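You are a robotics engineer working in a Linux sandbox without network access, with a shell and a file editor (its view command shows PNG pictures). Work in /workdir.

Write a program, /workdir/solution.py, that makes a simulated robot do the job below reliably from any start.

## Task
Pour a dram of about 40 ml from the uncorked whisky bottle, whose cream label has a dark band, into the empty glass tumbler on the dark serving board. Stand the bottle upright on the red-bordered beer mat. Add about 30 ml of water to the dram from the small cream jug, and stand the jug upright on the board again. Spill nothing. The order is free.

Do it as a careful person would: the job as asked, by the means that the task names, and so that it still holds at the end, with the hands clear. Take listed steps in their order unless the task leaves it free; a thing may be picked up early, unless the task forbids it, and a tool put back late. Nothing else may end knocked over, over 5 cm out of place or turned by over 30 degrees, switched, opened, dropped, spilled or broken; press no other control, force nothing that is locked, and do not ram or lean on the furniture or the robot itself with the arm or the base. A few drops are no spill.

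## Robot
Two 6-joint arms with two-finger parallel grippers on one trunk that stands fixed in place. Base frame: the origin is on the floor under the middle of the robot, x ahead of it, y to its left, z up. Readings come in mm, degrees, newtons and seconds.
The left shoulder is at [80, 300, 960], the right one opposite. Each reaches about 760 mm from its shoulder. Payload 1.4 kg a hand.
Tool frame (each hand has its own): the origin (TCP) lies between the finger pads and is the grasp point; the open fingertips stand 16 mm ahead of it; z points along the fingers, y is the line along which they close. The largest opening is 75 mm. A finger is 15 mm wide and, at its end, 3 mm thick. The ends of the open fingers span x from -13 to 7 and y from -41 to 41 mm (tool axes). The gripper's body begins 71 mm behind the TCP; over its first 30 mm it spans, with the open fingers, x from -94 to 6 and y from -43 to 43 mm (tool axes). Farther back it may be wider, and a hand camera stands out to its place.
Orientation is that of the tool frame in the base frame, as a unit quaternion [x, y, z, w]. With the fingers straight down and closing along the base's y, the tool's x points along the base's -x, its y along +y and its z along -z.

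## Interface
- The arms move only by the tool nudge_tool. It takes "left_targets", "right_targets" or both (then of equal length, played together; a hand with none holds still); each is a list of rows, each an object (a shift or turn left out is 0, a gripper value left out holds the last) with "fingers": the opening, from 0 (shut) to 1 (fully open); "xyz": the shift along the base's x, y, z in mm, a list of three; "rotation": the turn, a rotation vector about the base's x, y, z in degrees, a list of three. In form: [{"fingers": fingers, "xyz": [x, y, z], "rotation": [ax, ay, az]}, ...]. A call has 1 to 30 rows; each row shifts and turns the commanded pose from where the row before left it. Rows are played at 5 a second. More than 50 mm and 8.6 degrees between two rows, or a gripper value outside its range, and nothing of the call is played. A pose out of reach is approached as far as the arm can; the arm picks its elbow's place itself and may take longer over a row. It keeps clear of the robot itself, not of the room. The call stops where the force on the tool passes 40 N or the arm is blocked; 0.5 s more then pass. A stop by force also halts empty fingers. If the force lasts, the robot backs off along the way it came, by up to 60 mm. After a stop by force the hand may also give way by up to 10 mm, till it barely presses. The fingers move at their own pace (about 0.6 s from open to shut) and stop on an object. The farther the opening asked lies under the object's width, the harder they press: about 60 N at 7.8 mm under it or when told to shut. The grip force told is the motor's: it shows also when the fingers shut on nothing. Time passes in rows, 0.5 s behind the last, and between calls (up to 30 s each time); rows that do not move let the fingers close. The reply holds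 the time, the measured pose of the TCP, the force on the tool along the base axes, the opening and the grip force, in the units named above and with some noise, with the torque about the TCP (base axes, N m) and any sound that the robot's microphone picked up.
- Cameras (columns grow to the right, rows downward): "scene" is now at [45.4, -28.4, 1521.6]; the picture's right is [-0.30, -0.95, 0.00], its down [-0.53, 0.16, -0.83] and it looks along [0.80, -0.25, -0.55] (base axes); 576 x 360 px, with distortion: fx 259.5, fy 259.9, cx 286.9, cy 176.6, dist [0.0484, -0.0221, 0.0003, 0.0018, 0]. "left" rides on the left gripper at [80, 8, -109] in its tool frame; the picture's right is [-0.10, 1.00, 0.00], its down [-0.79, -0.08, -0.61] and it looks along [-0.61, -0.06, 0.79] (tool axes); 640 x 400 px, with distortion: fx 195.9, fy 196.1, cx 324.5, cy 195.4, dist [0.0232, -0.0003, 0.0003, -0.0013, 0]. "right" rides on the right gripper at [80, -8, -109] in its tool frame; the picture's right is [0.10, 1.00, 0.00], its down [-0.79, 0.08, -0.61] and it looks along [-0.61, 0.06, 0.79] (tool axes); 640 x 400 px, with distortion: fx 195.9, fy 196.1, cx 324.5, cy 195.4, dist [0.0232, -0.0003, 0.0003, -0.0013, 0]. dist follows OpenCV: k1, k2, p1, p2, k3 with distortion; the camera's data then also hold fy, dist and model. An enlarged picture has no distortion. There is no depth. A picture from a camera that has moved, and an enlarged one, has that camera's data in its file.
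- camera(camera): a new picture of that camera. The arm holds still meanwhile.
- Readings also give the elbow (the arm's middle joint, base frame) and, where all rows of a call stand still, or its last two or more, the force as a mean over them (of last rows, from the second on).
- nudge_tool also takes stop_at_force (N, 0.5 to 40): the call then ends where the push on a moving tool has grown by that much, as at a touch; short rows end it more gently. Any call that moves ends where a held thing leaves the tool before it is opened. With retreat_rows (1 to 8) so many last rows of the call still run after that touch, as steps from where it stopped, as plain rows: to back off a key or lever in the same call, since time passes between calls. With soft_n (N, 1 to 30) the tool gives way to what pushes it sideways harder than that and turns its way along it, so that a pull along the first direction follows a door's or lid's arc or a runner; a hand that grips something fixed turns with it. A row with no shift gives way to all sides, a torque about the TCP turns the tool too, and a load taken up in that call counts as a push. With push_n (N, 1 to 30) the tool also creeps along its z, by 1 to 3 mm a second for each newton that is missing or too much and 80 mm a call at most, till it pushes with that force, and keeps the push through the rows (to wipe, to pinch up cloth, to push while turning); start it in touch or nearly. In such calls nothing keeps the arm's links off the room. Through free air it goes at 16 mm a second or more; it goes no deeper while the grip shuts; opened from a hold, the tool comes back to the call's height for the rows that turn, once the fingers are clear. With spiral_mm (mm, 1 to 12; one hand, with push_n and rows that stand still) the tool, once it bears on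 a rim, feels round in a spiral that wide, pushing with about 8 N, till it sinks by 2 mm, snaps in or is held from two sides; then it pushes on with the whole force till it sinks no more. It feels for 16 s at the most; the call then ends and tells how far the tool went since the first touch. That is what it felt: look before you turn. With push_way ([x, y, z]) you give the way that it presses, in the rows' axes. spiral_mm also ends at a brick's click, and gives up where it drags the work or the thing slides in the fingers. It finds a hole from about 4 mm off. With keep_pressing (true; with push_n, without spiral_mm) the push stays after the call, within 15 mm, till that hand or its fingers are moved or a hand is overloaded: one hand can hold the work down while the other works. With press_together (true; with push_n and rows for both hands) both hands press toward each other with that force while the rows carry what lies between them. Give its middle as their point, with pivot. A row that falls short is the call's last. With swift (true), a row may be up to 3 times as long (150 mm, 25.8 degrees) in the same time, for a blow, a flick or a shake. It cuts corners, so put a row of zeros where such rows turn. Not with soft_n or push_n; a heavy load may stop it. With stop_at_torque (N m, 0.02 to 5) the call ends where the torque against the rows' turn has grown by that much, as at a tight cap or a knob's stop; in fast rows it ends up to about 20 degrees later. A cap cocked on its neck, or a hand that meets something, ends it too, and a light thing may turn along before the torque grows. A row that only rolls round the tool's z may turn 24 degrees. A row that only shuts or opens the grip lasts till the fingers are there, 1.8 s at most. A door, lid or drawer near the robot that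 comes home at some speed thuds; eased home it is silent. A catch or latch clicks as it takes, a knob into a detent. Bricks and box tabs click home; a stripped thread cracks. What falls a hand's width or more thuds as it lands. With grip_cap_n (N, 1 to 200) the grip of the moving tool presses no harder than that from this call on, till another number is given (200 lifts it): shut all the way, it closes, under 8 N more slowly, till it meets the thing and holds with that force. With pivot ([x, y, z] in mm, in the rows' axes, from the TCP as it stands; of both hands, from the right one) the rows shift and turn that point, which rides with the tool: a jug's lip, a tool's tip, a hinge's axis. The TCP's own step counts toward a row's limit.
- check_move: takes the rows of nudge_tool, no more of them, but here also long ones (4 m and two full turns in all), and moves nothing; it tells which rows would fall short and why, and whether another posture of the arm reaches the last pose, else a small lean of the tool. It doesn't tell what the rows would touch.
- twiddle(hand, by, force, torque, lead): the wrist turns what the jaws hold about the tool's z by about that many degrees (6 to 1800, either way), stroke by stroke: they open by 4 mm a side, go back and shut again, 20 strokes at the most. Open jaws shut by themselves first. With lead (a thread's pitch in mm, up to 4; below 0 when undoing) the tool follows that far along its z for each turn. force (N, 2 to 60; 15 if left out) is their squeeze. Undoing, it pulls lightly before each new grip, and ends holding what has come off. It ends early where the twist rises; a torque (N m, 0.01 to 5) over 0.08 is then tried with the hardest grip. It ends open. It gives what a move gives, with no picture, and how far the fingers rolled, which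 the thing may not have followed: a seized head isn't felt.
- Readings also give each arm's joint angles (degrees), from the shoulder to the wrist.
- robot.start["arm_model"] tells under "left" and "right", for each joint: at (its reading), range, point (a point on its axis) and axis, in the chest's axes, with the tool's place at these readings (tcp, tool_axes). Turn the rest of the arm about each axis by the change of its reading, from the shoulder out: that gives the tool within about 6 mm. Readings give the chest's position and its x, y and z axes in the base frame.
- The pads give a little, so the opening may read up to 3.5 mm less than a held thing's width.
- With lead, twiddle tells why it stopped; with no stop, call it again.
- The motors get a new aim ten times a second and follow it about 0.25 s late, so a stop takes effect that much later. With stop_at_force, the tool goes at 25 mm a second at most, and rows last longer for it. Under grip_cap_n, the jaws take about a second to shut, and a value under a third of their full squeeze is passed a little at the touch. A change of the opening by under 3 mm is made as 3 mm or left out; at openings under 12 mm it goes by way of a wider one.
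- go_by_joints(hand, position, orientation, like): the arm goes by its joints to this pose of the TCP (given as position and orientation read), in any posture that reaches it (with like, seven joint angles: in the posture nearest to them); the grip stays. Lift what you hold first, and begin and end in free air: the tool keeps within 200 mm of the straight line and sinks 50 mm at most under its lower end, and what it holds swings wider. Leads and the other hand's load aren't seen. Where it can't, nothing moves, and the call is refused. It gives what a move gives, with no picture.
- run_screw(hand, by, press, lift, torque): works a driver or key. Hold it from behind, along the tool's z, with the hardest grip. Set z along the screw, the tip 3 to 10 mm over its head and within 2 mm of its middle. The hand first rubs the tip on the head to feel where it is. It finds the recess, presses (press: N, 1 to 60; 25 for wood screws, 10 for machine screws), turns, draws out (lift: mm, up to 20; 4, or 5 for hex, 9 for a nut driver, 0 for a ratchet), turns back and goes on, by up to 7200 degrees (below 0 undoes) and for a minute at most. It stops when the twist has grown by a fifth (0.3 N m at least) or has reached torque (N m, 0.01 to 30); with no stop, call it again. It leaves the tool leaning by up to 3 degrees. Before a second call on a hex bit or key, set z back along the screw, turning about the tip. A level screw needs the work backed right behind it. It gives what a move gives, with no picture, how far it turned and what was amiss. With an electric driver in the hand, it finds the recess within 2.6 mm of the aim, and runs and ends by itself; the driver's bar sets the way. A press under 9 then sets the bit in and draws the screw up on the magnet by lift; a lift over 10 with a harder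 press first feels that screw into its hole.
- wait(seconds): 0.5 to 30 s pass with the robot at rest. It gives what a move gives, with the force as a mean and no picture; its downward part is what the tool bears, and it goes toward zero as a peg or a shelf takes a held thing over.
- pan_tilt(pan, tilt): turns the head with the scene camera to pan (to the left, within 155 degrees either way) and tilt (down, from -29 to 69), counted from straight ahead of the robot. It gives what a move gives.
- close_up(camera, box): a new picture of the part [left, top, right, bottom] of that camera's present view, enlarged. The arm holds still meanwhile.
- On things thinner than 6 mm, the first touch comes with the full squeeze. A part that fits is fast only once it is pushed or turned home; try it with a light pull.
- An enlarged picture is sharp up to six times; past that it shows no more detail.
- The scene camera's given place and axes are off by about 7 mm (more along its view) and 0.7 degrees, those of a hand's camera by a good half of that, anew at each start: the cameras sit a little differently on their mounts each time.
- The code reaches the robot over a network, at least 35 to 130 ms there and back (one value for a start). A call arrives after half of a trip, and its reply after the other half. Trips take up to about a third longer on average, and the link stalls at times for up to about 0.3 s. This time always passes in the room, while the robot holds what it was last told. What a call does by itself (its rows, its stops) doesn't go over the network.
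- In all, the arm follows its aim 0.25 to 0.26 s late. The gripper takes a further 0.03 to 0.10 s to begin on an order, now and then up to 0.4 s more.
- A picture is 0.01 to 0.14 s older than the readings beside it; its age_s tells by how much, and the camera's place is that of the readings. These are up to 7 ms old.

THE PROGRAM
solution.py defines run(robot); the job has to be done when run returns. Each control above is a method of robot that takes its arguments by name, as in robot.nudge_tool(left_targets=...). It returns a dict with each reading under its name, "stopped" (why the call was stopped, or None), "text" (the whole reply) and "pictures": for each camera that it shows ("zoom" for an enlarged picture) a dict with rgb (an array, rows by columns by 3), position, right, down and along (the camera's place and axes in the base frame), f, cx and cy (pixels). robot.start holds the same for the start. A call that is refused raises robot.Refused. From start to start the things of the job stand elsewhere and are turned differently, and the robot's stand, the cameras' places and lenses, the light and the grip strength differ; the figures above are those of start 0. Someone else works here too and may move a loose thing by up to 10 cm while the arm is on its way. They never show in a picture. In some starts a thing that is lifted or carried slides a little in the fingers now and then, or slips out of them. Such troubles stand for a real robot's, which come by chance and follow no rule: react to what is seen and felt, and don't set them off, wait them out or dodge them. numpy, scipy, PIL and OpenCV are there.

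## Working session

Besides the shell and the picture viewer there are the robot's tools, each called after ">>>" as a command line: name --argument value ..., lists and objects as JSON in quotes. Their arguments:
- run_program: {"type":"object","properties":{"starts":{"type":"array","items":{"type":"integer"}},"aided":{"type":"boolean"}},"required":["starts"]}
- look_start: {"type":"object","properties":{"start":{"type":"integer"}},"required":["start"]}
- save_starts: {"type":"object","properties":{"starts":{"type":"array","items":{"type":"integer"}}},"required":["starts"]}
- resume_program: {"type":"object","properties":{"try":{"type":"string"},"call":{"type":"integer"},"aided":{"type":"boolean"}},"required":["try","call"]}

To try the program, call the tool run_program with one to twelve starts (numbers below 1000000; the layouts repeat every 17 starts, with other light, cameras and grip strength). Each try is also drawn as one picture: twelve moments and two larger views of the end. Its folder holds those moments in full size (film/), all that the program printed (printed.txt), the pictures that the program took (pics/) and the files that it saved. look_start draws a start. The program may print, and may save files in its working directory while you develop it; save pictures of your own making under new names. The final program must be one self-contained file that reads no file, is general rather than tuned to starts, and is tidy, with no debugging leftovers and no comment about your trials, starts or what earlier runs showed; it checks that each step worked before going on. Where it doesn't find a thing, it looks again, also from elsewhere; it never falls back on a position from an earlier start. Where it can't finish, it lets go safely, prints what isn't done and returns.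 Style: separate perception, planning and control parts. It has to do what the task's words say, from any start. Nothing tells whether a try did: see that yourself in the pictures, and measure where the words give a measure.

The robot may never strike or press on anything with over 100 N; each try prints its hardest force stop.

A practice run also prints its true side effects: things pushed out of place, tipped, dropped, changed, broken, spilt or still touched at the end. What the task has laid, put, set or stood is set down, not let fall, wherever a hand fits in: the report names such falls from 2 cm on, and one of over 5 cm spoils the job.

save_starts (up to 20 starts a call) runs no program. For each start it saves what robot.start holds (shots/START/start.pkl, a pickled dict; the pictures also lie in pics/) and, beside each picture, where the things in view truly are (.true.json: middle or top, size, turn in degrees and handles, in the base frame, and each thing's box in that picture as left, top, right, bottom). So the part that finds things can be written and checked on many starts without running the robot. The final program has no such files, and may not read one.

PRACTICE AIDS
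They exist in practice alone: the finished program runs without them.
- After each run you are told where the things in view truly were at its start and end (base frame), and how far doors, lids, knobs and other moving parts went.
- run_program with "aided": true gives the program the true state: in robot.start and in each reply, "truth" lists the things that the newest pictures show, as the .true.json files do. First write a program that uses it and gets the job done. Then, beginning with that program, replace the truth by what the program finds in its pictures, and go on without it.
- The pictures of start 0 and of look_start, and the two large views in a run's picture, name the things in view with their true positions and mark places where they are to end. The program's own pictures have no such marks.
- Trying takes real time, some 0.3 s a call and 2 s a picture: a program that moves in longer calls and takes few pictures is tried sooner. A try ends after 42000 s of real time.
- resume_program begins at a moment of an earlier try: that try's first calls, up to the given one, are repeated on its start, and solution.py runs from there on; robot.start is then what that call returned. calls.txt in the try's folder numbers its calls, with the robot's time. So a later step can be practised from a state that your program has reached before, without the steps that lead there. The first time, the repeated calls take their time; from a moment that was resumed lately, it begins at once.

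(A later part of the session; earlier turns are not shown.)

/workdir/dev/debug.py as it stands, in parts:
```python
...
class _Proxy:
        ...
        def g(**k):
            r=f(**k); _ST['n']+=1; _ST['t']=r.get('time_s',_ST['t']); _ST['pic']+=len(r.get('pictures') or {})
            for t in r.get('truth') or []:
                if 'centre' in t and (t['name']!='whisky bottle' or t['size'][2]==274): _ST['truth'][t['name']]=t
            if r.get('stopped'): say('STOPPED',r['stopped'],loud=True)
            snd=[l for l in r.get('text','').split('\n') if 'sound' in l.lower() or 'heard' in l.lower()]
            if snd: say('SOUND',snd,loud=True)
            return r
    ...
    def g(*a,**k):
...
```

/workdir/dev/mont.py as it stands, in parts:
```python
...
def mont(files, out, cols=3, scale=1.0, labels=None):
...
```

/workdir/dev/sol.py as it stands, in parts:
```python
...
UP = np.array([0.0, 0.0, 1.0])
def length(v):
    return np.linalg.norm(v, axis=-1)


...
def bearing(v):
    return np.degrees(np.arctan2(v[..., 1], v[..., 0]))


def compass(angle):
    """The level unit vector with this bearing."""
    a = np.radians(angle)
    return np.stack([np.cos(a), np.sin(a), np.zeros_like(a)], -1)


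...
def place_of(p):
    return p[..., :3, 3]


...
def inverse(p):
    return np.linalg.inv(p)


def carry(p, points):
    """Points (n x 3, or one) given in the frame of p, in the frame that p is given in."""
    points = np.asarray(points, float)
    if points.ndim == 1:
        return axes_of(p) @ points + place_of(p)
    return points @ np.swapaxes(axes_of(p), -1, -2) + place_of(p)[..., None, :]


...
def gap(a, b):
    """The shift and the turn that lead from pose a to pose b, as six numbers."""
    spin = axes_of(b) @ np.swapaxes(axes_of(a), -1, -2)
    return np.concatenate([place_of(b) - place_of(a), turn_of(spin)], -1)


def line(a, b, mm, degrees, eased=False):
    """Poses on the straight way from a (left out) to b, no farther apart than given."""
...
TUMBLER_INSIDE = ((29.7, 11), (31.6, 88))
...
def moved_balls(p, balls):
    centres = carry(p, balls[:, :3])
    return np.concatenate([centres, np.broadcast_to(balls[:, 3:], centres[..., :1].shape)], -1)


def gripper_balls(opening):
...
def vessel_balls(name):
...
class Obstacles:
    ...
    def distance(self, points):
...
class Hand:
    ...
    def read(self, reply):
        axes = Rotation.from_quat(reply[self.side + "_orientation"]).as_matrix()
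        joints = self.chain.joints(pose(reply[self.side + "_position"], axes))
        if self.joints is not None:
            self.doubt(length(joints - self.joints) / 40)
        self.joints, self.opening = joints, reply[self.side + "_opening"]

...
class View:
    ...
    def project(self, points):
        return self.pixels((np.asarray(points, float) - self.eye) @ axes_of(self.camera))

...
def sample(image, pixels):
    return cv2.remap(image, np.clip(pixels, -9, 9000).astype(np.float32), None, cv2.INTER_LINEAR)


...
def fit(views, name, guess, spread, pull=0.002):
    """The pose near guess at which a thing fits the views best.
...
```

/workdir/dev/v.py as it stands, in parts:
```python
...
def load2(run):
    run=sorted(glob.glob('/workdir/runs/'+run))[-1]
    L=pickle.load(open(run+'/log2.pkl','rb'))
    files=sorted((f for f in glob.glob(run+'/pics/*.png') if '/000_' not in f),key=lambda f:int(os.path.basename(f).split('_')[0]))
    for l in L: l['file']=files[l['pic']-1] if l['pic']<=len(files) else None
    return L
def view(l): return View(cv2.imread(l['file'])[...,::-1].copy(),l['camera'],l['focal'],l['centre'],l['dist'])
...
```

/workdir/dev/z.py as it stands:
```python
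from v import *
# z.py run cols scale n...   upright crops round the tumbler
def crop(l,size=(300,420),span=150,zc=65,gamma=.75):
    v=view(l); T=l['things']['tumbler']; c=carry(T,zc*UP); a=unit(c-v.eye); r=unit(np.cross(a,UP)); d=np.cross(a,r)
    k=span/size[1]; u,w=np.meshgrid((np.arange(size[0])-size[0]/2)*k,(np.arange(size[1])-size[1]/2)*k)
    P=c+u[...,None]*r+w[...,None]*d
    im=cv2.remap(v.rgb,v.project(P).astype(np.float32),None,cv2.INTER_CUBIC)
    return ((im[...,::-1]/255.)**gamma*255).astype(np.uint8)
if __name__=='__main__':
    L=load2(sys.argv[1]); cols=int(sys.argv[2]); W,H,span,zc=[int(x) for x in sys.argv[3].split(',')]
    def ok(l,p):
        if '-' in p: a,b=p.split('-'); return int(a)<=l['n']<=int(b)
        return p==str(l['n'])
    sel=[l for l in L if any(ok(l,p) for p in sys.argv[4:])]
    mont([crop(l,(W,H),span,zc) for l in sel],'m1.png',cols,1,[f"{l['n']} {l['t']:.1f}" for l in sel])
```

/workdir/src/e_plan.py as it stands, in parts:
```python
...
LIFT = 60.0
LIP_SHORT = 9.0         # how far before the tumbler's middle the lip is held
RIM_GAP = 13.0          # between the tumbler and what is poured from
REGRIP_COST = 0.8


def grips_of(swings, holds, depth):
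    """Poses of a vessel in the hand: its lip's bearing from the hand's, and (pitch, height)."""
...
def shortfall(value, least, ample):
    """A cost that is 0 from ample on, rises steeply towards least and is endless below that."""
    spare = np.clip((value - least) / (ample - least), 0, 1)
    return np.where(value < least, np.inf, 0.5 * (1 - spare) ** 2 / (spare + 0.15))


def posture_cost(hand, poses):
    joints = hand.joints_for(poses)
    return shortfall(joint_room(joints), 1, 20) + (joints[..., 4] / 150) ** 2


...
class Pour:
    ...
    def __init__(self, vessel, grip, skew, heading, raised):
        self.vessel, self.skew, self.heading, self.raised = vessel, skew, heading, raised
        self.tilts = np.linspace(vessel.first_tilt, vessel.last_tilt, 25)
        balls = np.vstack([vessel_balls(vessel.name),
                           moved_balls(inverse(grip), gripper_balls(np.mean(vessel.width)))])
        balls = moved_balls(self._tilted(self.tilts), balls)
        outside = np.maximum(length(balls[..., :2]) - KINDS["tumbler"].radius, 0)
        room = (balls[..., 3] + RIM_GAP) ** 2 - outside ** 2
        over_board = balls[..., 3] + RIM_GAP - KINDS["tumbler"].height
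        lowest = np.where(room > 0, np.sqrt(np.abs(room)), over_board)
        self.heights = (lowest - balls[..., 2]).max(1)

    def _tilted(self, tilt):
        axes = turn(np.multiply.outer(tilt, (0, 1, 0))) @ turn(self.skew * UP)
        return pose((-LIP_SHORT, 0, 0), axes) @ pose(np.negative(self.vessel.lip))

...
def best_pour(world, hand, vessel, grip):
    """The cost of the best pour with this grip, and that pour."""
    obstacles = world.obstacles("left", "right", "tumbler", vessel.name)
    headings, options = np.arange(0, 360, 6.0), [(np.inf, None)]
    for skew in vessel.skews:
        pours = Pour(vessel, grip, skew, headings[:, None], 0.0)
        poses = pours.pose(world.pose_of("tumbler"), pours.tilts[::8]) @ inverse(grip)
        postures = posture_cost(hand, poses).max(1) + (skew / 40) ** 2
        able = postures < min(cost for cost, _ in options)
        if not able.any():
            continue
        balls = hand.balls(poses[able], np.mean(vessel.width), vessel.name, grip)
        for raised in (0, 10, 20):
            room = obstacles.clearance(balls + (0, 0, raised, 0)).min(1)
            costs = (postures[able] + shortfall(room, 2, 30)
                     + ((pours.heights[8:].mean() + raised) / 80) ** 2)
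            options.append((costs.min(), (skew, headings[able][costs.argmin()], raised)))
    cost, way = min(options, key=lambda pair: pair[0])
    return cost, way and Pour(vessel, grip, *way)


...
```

```bash
cd /workdir/dev && cat > g1.py <<'E'
from v import *
Z=np.arange(48,-2,-.25); A=np.linspace(-65,65,131)
def strip(l,back=False):
    v=view(l); T=place_of(l['things']['tumbler']); b=bearing(v.eye-T)
    r=np.interp(Z,[11,88],[29.7,31.6])
    P=T+r[:,None,None]*compass(b+(180-A if back else A))[None]+Z[:,None,None]*UP
    return cv2.remap(v.rgb.astype(np.float32),v.project(P).astype(np.float32),None,cv2.INTER_CUBIC).clip(0,255)
if __name__=='__main__':
  rows=[]
  for run,ns in(('014_start2',[119,127,133,139,146,151,153,229,243,262,281]),('014_start4',[116,124,130,136,143,148,150,205,229,251,261]),('014_start5',[119,127,133,139,146,151,153,245,264,283,302])):
    L={l['n']:l for l in load2(run)}; S=[strip(L[n]) for n in ns]
    a=[(s/255)**.6*255 for s in S]; b=[]
    for k,s in enumerate(S):
        ref=S[0] if k<7 else S[7]; b.append((128+150*(np.log(s+6)-np.log(ref+6))).clip(0,255))
    rows+= [np.hstack(a),np.hstack(b)]
  cv2.imwrite('m1.png',cv2.resize(np.vstack(rows)[...,::-1].astype(np.uint8),None,fx=1.25,fy=1.1))
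E
python3 g1.py
```

```text
(no output)
```

View /workdir/dev/m1.png

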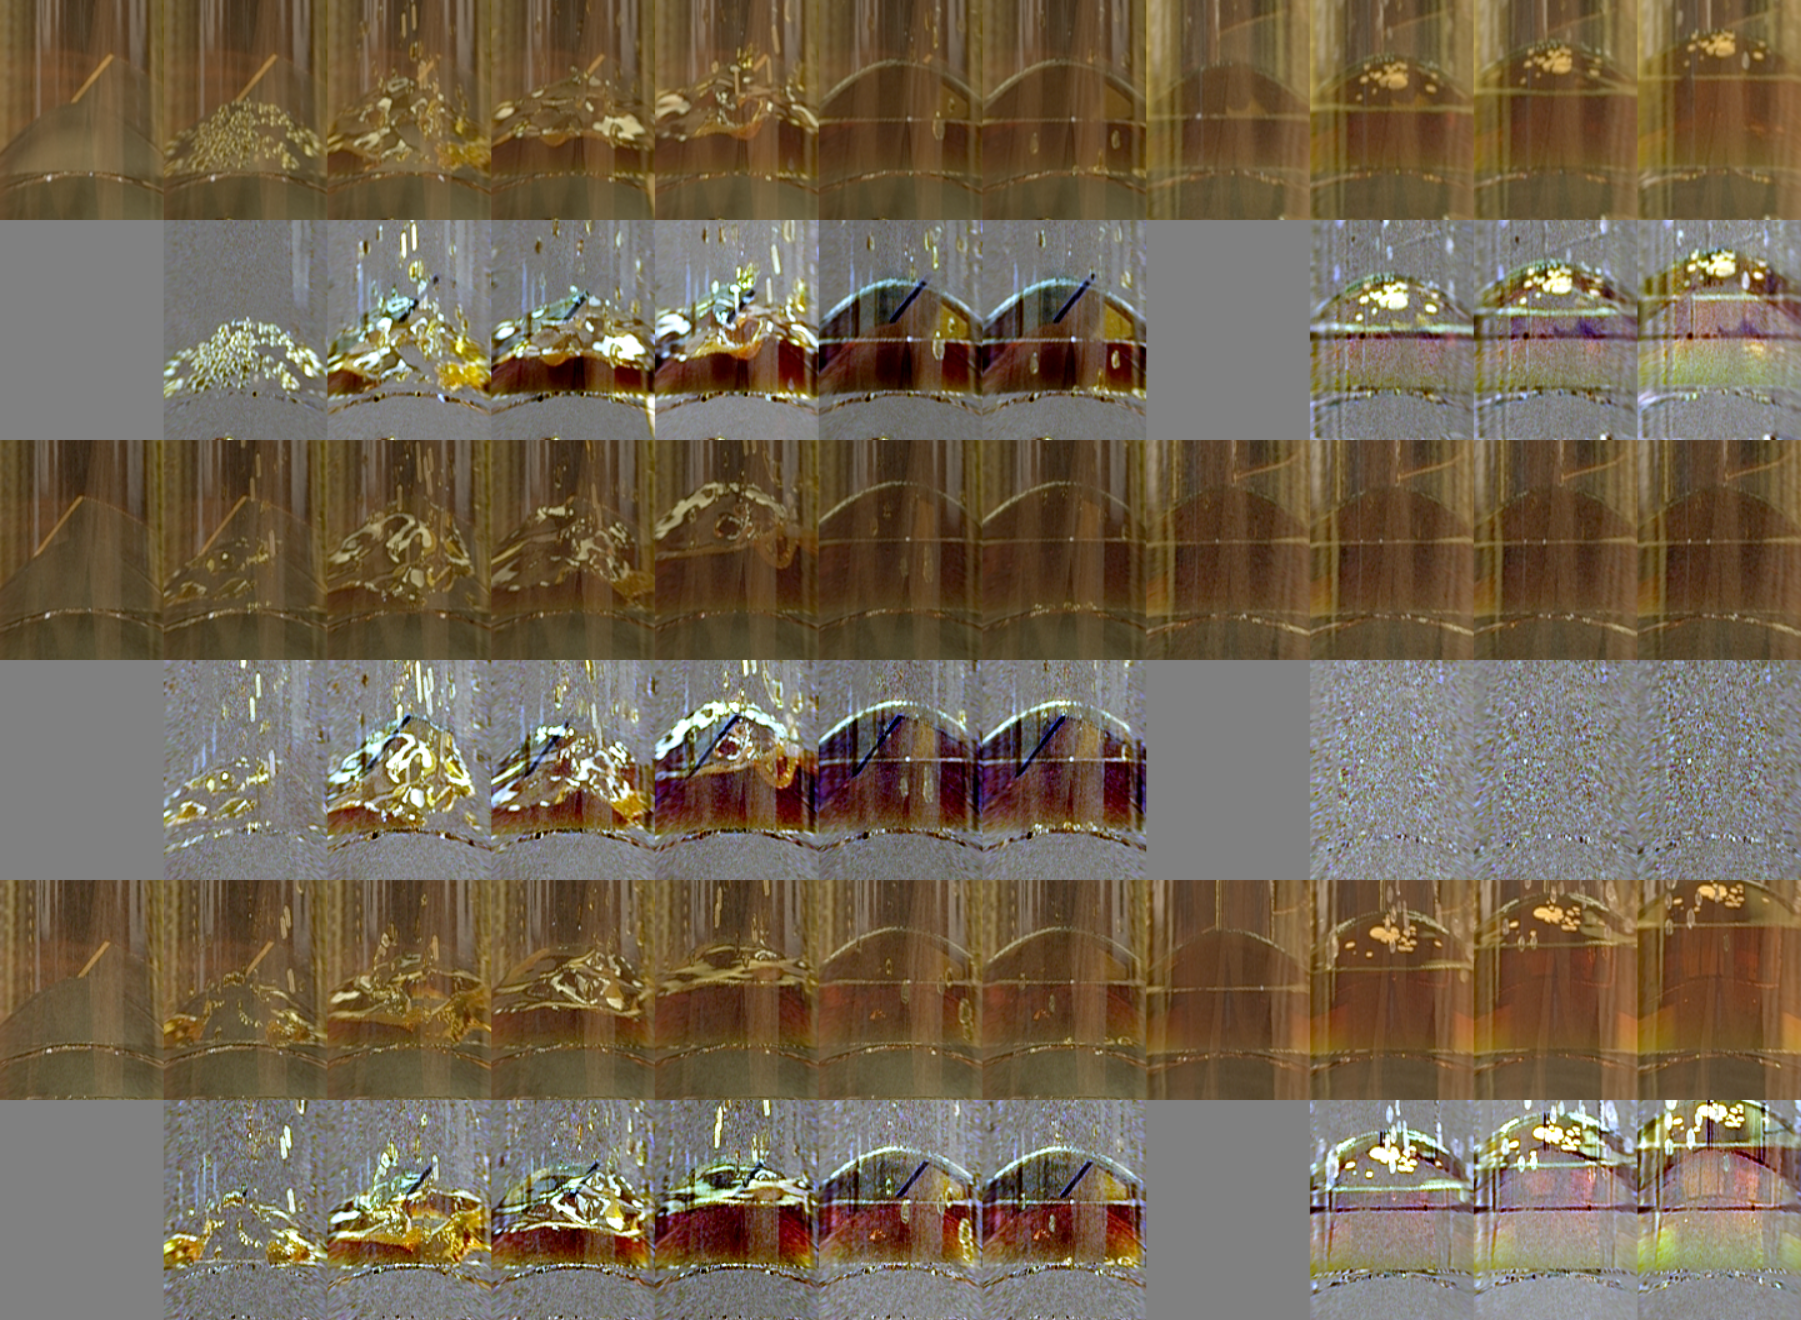

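```bash
cd /workdir && cat > src/d2_gauge.py <<'E'
# ======================================================================================
# Perception: how much is in the tumbler
# ======================================================================================

class Gauge:
    """Reads the level through the tumbler's wall, with a hand camera that holds still."""

    STEP = 0.25
    HEIGHTS = np.arange(6, 56, STEP)

    def __init__(self, view, tumbler):
        found = fit([view], "tumbler", tumbler, (2, 2, 2, 0.3, 0.3, 0))
        near = bearing(carry(inverse(found.pose), view.eye))
        radii, heights = np.transpose(TUMBLER_INSIDE)
        radii = np.interp(self.HEIGHTS, heights, radii)
        self.volumes = np.cumsum(np.pi * radii ** 2 * self.STEP) / 1000
        self.volumes -= np.interp(heights[0], self.HEIGHTS, self.volumes)
        self.walls = [view.project(carry(found.pose, (
            radii[:, None, None] * compass(middle + np.arange(-50, 51.0))
            + self.HEIGHTS[:, None, None] * UP))) for middle in (near, near + 180)]
        self.before = None

    def _unrolled(self, view):
        """The shades along the near and the far wall, with a row for each height."""
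        shade = np.log(view.rgb.astype(np.float32) + 14)
        return [cv2.GaussianBlur(sample(shade, wall), (0, 0), 2.5, sigmaY=1.2)
                for wall in self.walls]

    def evidence(self, view):
        near, far = (np.gradient(wall[..., 1], self.STEP, axis=0) for wall in self._unrolled(view))
        near, far = np.percentile(near, 35, axis=1), np.median(far, axis=1)
        far = cv2.dilate(np.abs(far), np.ones((7, 1))).ravel()
        return near, far

    def changed(self, view):
        change = self._unrolled(view)[1] - self.before
        return length(change)


E
cd dev && cat > g2.py <<'E'
from v import *
ims=[]
for run,spans in(('014_start2',[(113,153),(225,281)]),('014_start4',[(110,150),(205,261)]),('014_start5',[(113,153),(241,302)])):
  L=load2(run); row=[]
  for a,b in spans:
    S=[l for l in L if a<=l['n']<=b and l['tag'].endswith('pour') and l['cam']!='scene']
    v=view(S[0]); g=Gauge(v,S[0]['things']['tumbler']); g.before=g._unrolled(v)[1]
    E=np.array([g.evidence(view(l)) for l in S]); C=np.array([np.median(g.changed(view(l)),1) for l in S])
    d=length(g._unrolled(view(S[-1]))[0]-g._unrolled(v)[0]); d=np.median(d,1)
    print(run,'line',g.HEIGHTS[E[-1,0,25:].argmax()+25],E[-1,0,25:].max().round(2),'far',g.HEIGHTS[E[-1,1].argmax()+3],'d',d[4:30:2].round(2))
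    for X in(E[:,0]*1500,E[:,1]*1500,C*800): row+=[cv2.resize(X.T[::-1].clip(0,255).astype(np.uint8),(300,400),interpolation=cv2.INTER_NEAREST),np.full((400,4),255,np.uint8)]
  ims.append(np.hstack(row))
cv2.imwrite('m1.png',cv2.applyColorMap(np.vstack(ims),cv2.COLORMAP_INFERNO))
E
python3 g2.py
```

```text
014_start2 line 22.0 0.34 far 20.25 d [0.07 0.08 0.08 0.1  0.1  0.14 0.25 0.21 0.34 0.66 0.78 0.82 0.87]
014_start2 line 31.75 0.32 far 17.75 d [0.06 0.06 0.05 0.05 0.05 0.08 0.09 0.13 0.1  0.08 0.1  0.14 0.14]
014_start4 line 26.0 0.34 far 25.0 d [0.07 0.08 0.07 0.06 0.1  0.08 0.13 0.16 0.17 0.22 0.25 0.3  0.38]
014_start4 line 26.5 0.44 far 24.5 d [0.04 0.05 0.04 0.04 0.06 0.08 0.1  0.07 0.05 0.05 0.05 0.04 0.04]
014_start5 line 24.5 0.52 far 22.5 d [0.08 0.07 0.09 0.12 0.08 0.13 0.12 0.16 0.18 0.23 0.32 0.39 0.47]
014_start5 line 39.25 0.48 far 38.25 d [0.1  0.11 0.1  0.11 0.11 0.1  0.09 0.09 0.12 0.13 0.13 0.15 0.18]
```

View /workdir/dev/m1.png

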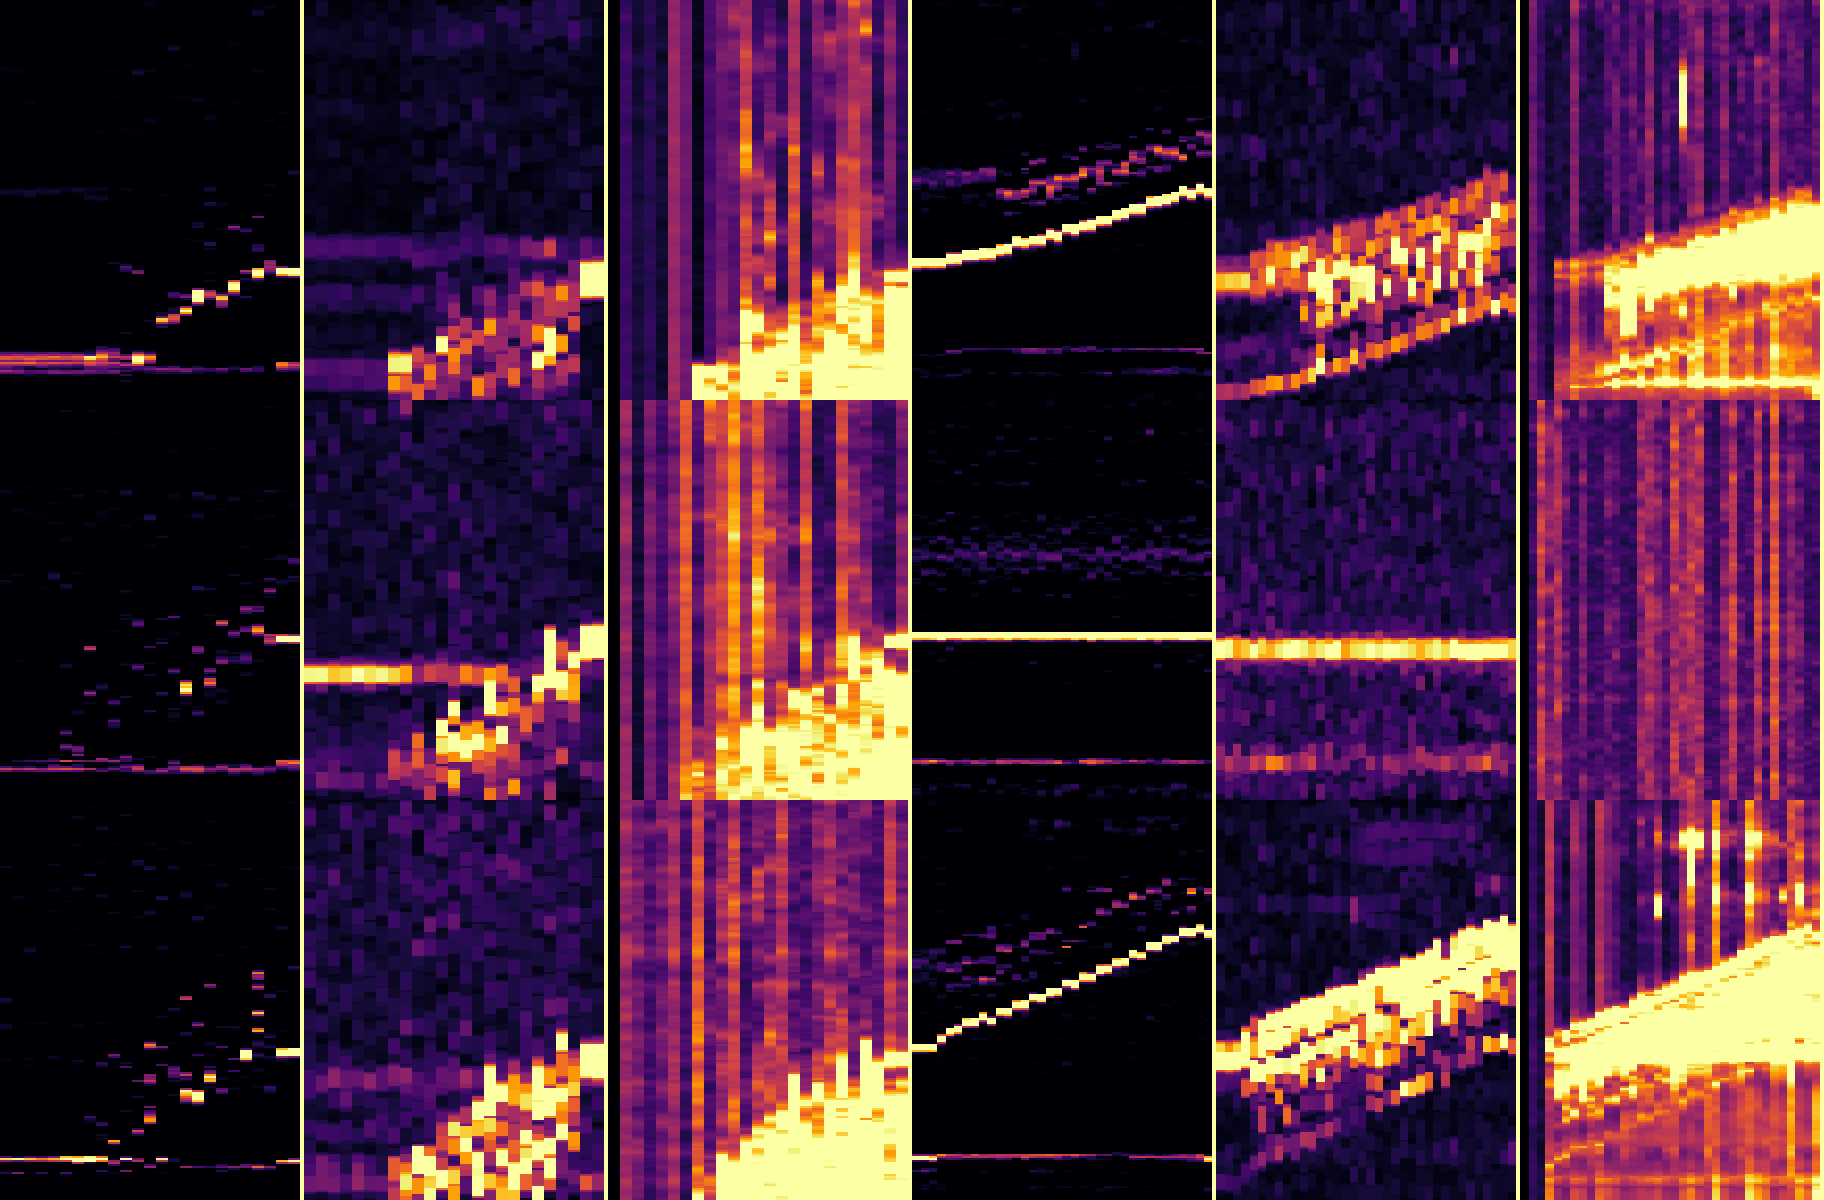

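```bash
cd /workdir/dev && cat > g3.py <<'E'
from z import *
ims=[]
for run,spans in(('014_start2',[(105,119),(151,153),(207,225)]),('014_start4',[(106,116),(148,150),(205,225)]),('014_start5',[(107,117),(151,153),(219,235)])):
  L=load2(run)
  for a,b in spans:
    S=[l for l in L if a<=l['n']<=b and l['tag'].endswith('pour') and l['cam']!='scene']
    im=np.mean([crop(l,(620,420),56,14,.6) for l in S],0); im=((im-np.percentile(im,1))*2.2).clip(0,255).astype(np.uint8); ims.append(im)
mont(ims,'m1.png',3,1,['']*9)
E
python3 g3.py
```

```text
(no output)
```

View /workdir/dev/m1.png

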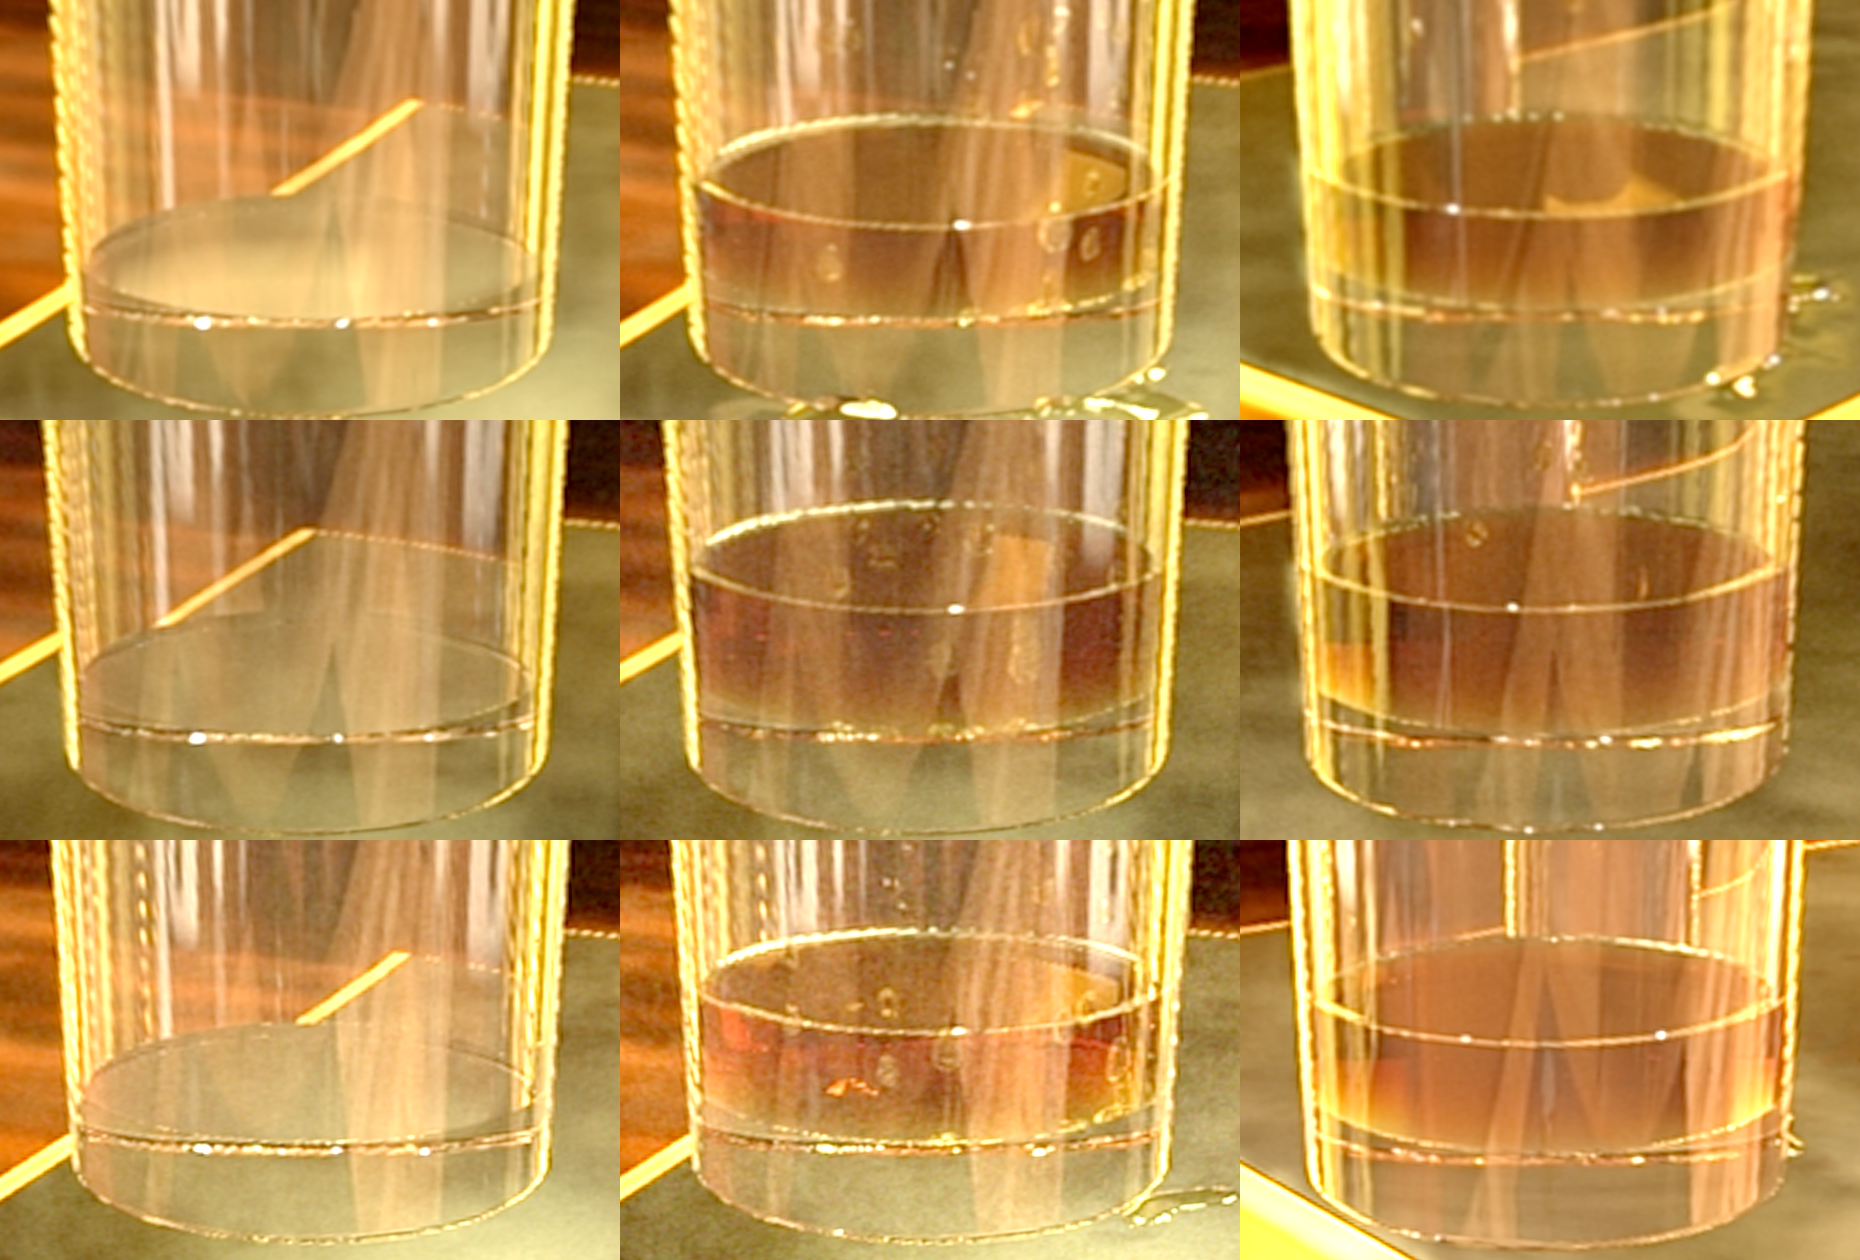

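```bash
cd /workdir/dev && cat > g4.py <<'E'
from v import *
from scipy.ndimage import gaussian_filter1d as gf
Z=np.arange(-4,45,.1); A=np.linspace(-55,55,111); ims=[]
for run,spans in(('014_start2',[(151,153),(207,225)]),('014_start4',[(148,150),(205,225)]),('014_start5',[(151,153),(219,235)])):
  L=load2(run)
  for a,b in spans:
    S=[l for l in L if a<=l['n']<=b and l['tag'].endswith('pour') and l['cam']!='scene']
    v=view(S[0]); rgb=np.log(np.mean([view(l).rgb for l in S],0).astype(np.float32)+14)
    T0=S[0]['things']['tumbler']; T=fit([v],'tumbler',T0,(2,2,0,0,0,0)).pose; c=place_of(T); nb=bearing(v.eye-c)
    def un(r,Z): return sample(rgb,v.project(c+(r*np.ones_like(Z))[:,None,None]*compass(nb+A)+Z[:,None,None]*UP))
    p=-gf(un(31.8,Z)[...,1].mean(1),3,order=2)*100; k=p[:80].argmax(); z0=Z[k]
    s=un(np.interp(Z,[11,88],[29.7,31.6]),Z+z0); q=-gf(s[...,1].mean(1),3,order=2)*100; e=gf(s[...,1].mean(1),3,order=1)
    print(run,gap(T0,T)[:2],'foot',z0.round(2),p[k].round(2),np.sort(p[:80][abs(Z[:80]-z0)>1])[-1].round(2),'line',Z[190+q[190:330].argmax()].round(2),'edge',Z[190+e[190:330].argmax()].round(2))
    im=np.hstack([un(31.8,Z+z0),s])[:330][::-1]; im=cv2.resize(((im-im.min())*170).clip(0,255).astype(np.uint8)[...,::-1],None,fx=2.8,fy=2)
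    for z in range(0,16): cv2.line(im,(305,int((329.5-(z+4)*10)*2)),(315+(8 if z%5==0 else 0),int((329.5-(z+4)*10)*2)),(255,255,0))
    ims.append(im)
mont(ims,'m1.png',3,1,['']*9)
E
python3 g4.py
```

```text
014_start2 [-4.21 -2.29] foot -0.3 0.49 0.16 line 22.6 edge 22.1
014_start2 [-2.05  2.02] foot -0.2 0.49 0.1 line 22.6 edge 22.1
014_start4 [-4.58 -1.16] foot 0.4 0.41 0.11 line 26.4 edge 25.9
014_start4 [-4.05  4.41] foot -0.1 0.74 0.05 line 26.7 edge 26.2
014_start5 [-0.96 -0.45] foot -0.3 0.34 0.09 line 25.5 edge 25.0
014_start5 [-4.45  3.67] foot 0.3 0.71 0.2 line 24.8 edge 24.3
```

View /workdir/dev/m1.png

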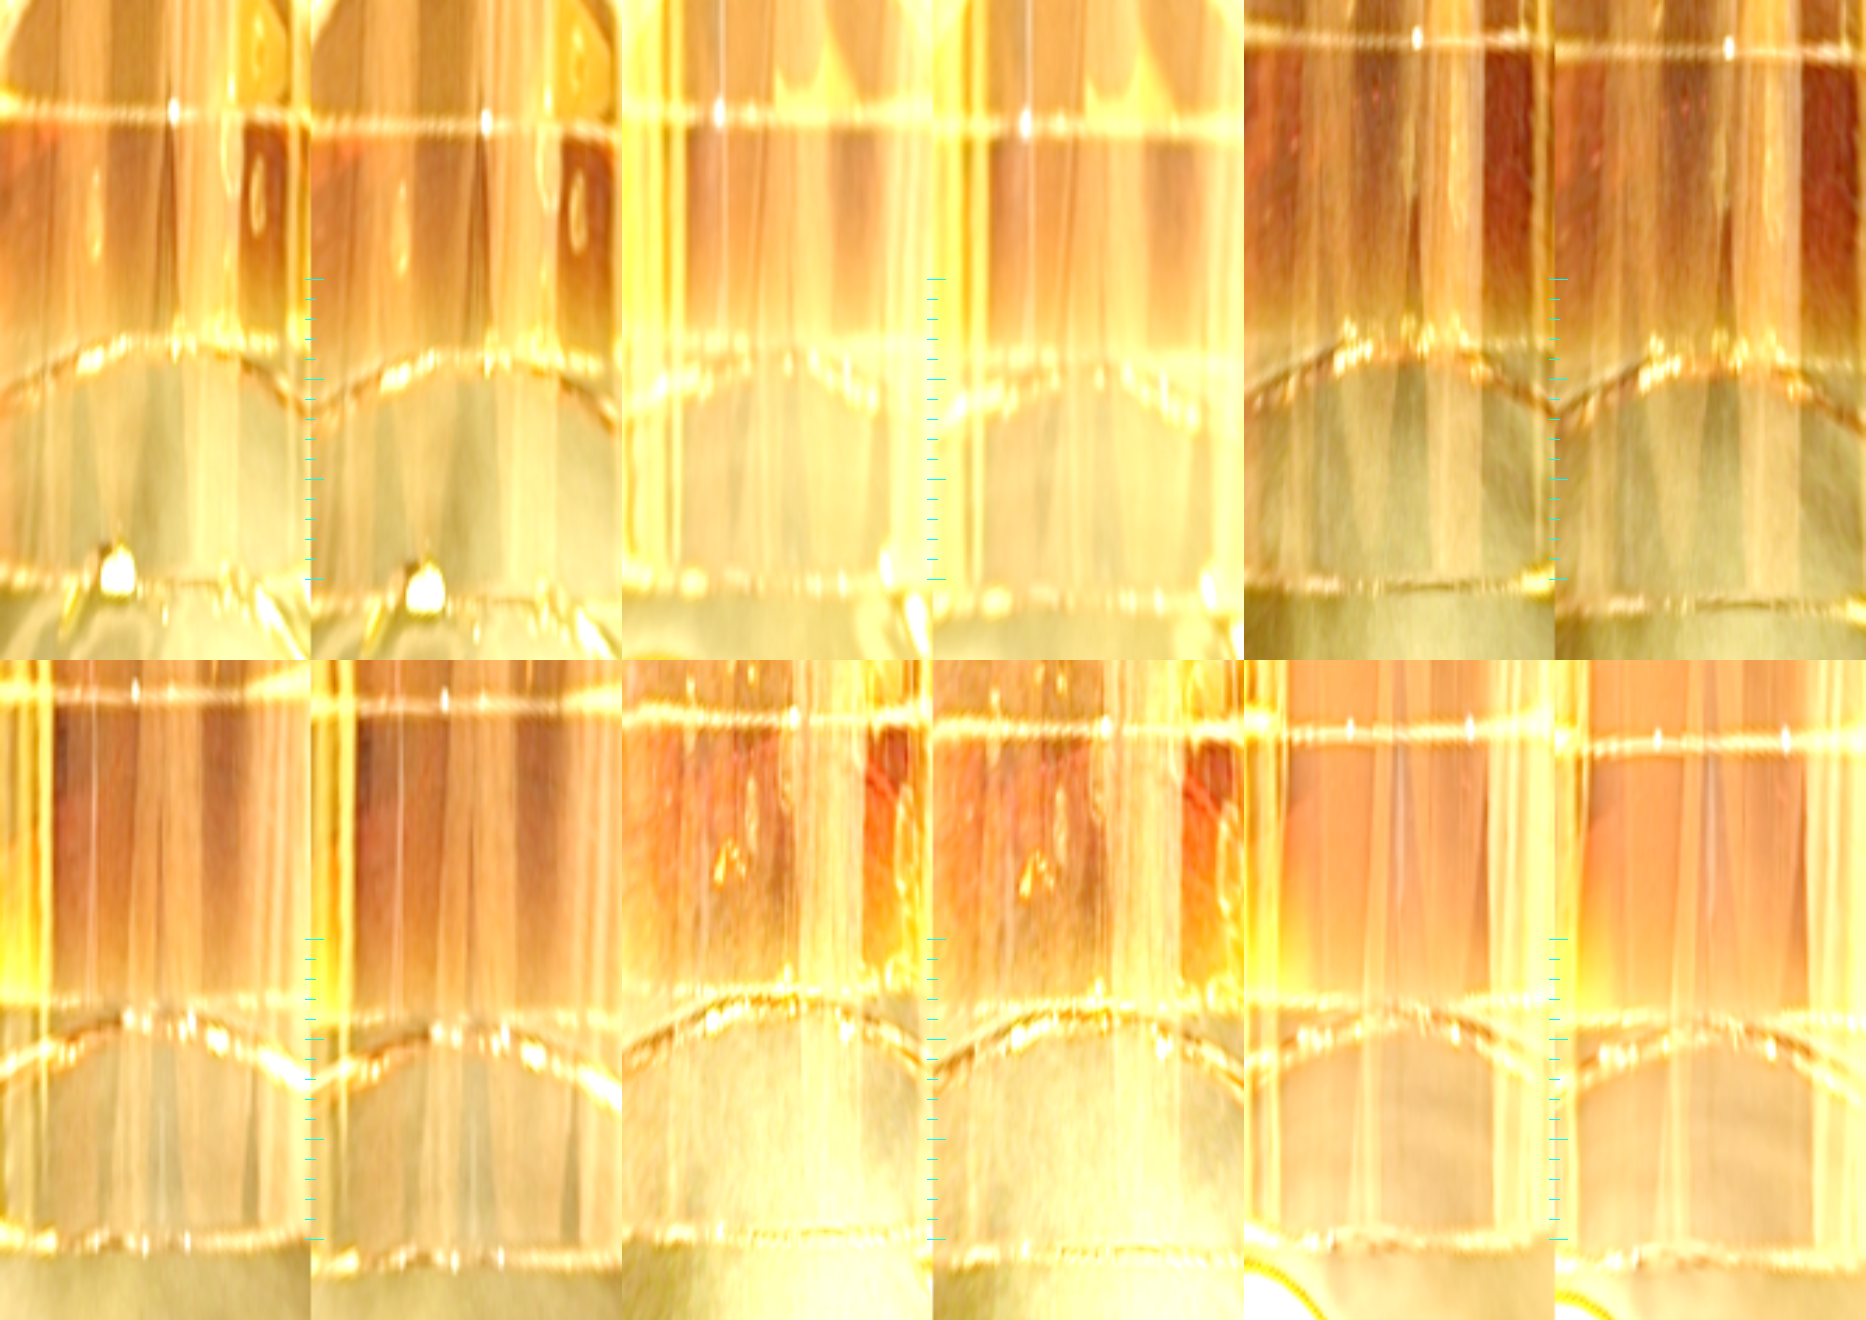

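```bash
cd /workdir && python3 - <<'E'
import re
p='src/e_plan.py'; s=open(p).read()
s=s.replace("""        balls = np.vstack([vessel_balls(vessel.name),
                           moved_balls(inverse(grip), gripper_balls(np.mean(vessel.width)))])
        balls = moved_balls(self._tilted(self.tilts), balls)
""","""        gripper = moved_balls(inverse(grip), gripper_balls(np.mean(vessel.width)))
        poses = self._tilted(self.tilts)
        self.stream_gap = Obstacles(balls=[gripper]).distance(carry(inverse(poses), STREAM)).min()
        balls = moved_balls(poses, np.vstack([vessel_balls(vessel.name), gripper]))
""")
s=s.replace("""REGRIP_COST = 0.8
""","""REGRIP_COST = 0.8
STREAM = np.array([(speed * t - LIP_SHORT, 0, -4905 * t * t)
                   for speed in (0, 200, 400) for t in np.linspace(0, 0.09, 8)])
""")
s=s.replace("""        postures = posture_cost(hand, poses).max(1) + (skew / 40) ** 2
""","""        postures = (posture_cost(hand, poses).max(1) + (skew / 40) ** 2
                    + shortfall(pours.stream_gap, 13, 22))
""")
s=s.replace("LIP_SHORT = 9.0  ","LIP_SHORT = 13.0 ").replace("RIM_GAP = 13.0","RIM_GAP = 10.0").replace("+ raised) / 80) ** 2","+ raised) / 50) ** 2")
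open(p,'w').write(s)
E
cd dev && time python3 lay.py
```

```text
0 | r h8 p40 d-120 MOVE [-18.  18. -32.] 2.6s | r h11 p50 d-155 pour210/0 c1.18 H[50 28 17 95] w98,275 3.6s
1 | r h41 p40 d42 pour96/-16 c0.51 H[52 29 20 13] w138,337 2.1s
2 | r h41 p40 d42 pour108/-16 c0.52 H[52 29 20 13] w146,337 3.6s
3 r h2 p50 d42 MOVE [-5. 56. 52.] 3.3s r h-48 p30 d144 MOVE [ -4. -32.  72.] 3.6s there is no free way to move the right hand [54, 43, 38, 1231, 1053]
4 | r h23 p30 d28 pour102/-16 c0.34 H[52 29 18 12] w138,337 2.2s
5 | r h-36 p30 d126 MOVE [  7. -32.  54.] 2.4s | r h-11 p50 d155 pour186/0 c1.41 H[50 28 17 95] w138,275 3.4s
6 there is no free way to take the jug [54, 35, 1173, 1053]
9 | r h52 p50 d42 MOVE [  9. -32. -70.] 3.3s | l h-4 p20 d28 pour54/-16 c0.43 H[52 29 18 12] w-118,398 2.0s
10 | r h12 p20 d28 pour96/-16 c0.91 H[52 29 18 12] w146,337 2.2s
11 | r h-29 p30 d126 MOVE [ 10. -32.  71.] 2.4s | r h13 p50 d155 pour192/0 c1.94 H[50 28 17 95] w146,275 3.3s
12 there is no free way to take the jug [54, 35, 1173, 1053]
13 | r h53 p50 d42 MOVE [  7.  -0. -59.] 2.8s | l h8 p20 d28 pour54/-16 c0.37 H[52 29 18 12] w-118,398 1.9s
14 there is no free way to take the jug [54, 35, 1173, 1053]
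15 | r h40 p40 d42 pour108/-16 c0.48 H[52 29 20 13] w130,337 2.1s
16 r h-31 p30 d-144 MOVE [-66.  33.  43.] 2.8s there is no free way to move the right hand [54, 43, 38, 1231, 1053]
7 | r h-53 p40 d-42 pour282/16 c0.46 H[52 29 20 13] w154,398 2.0s
8 there is no free way to take the jug [54, 35, 1173, 1053]
real	1m27.816s
user	1m28.542s
sys	0m5.700s
```

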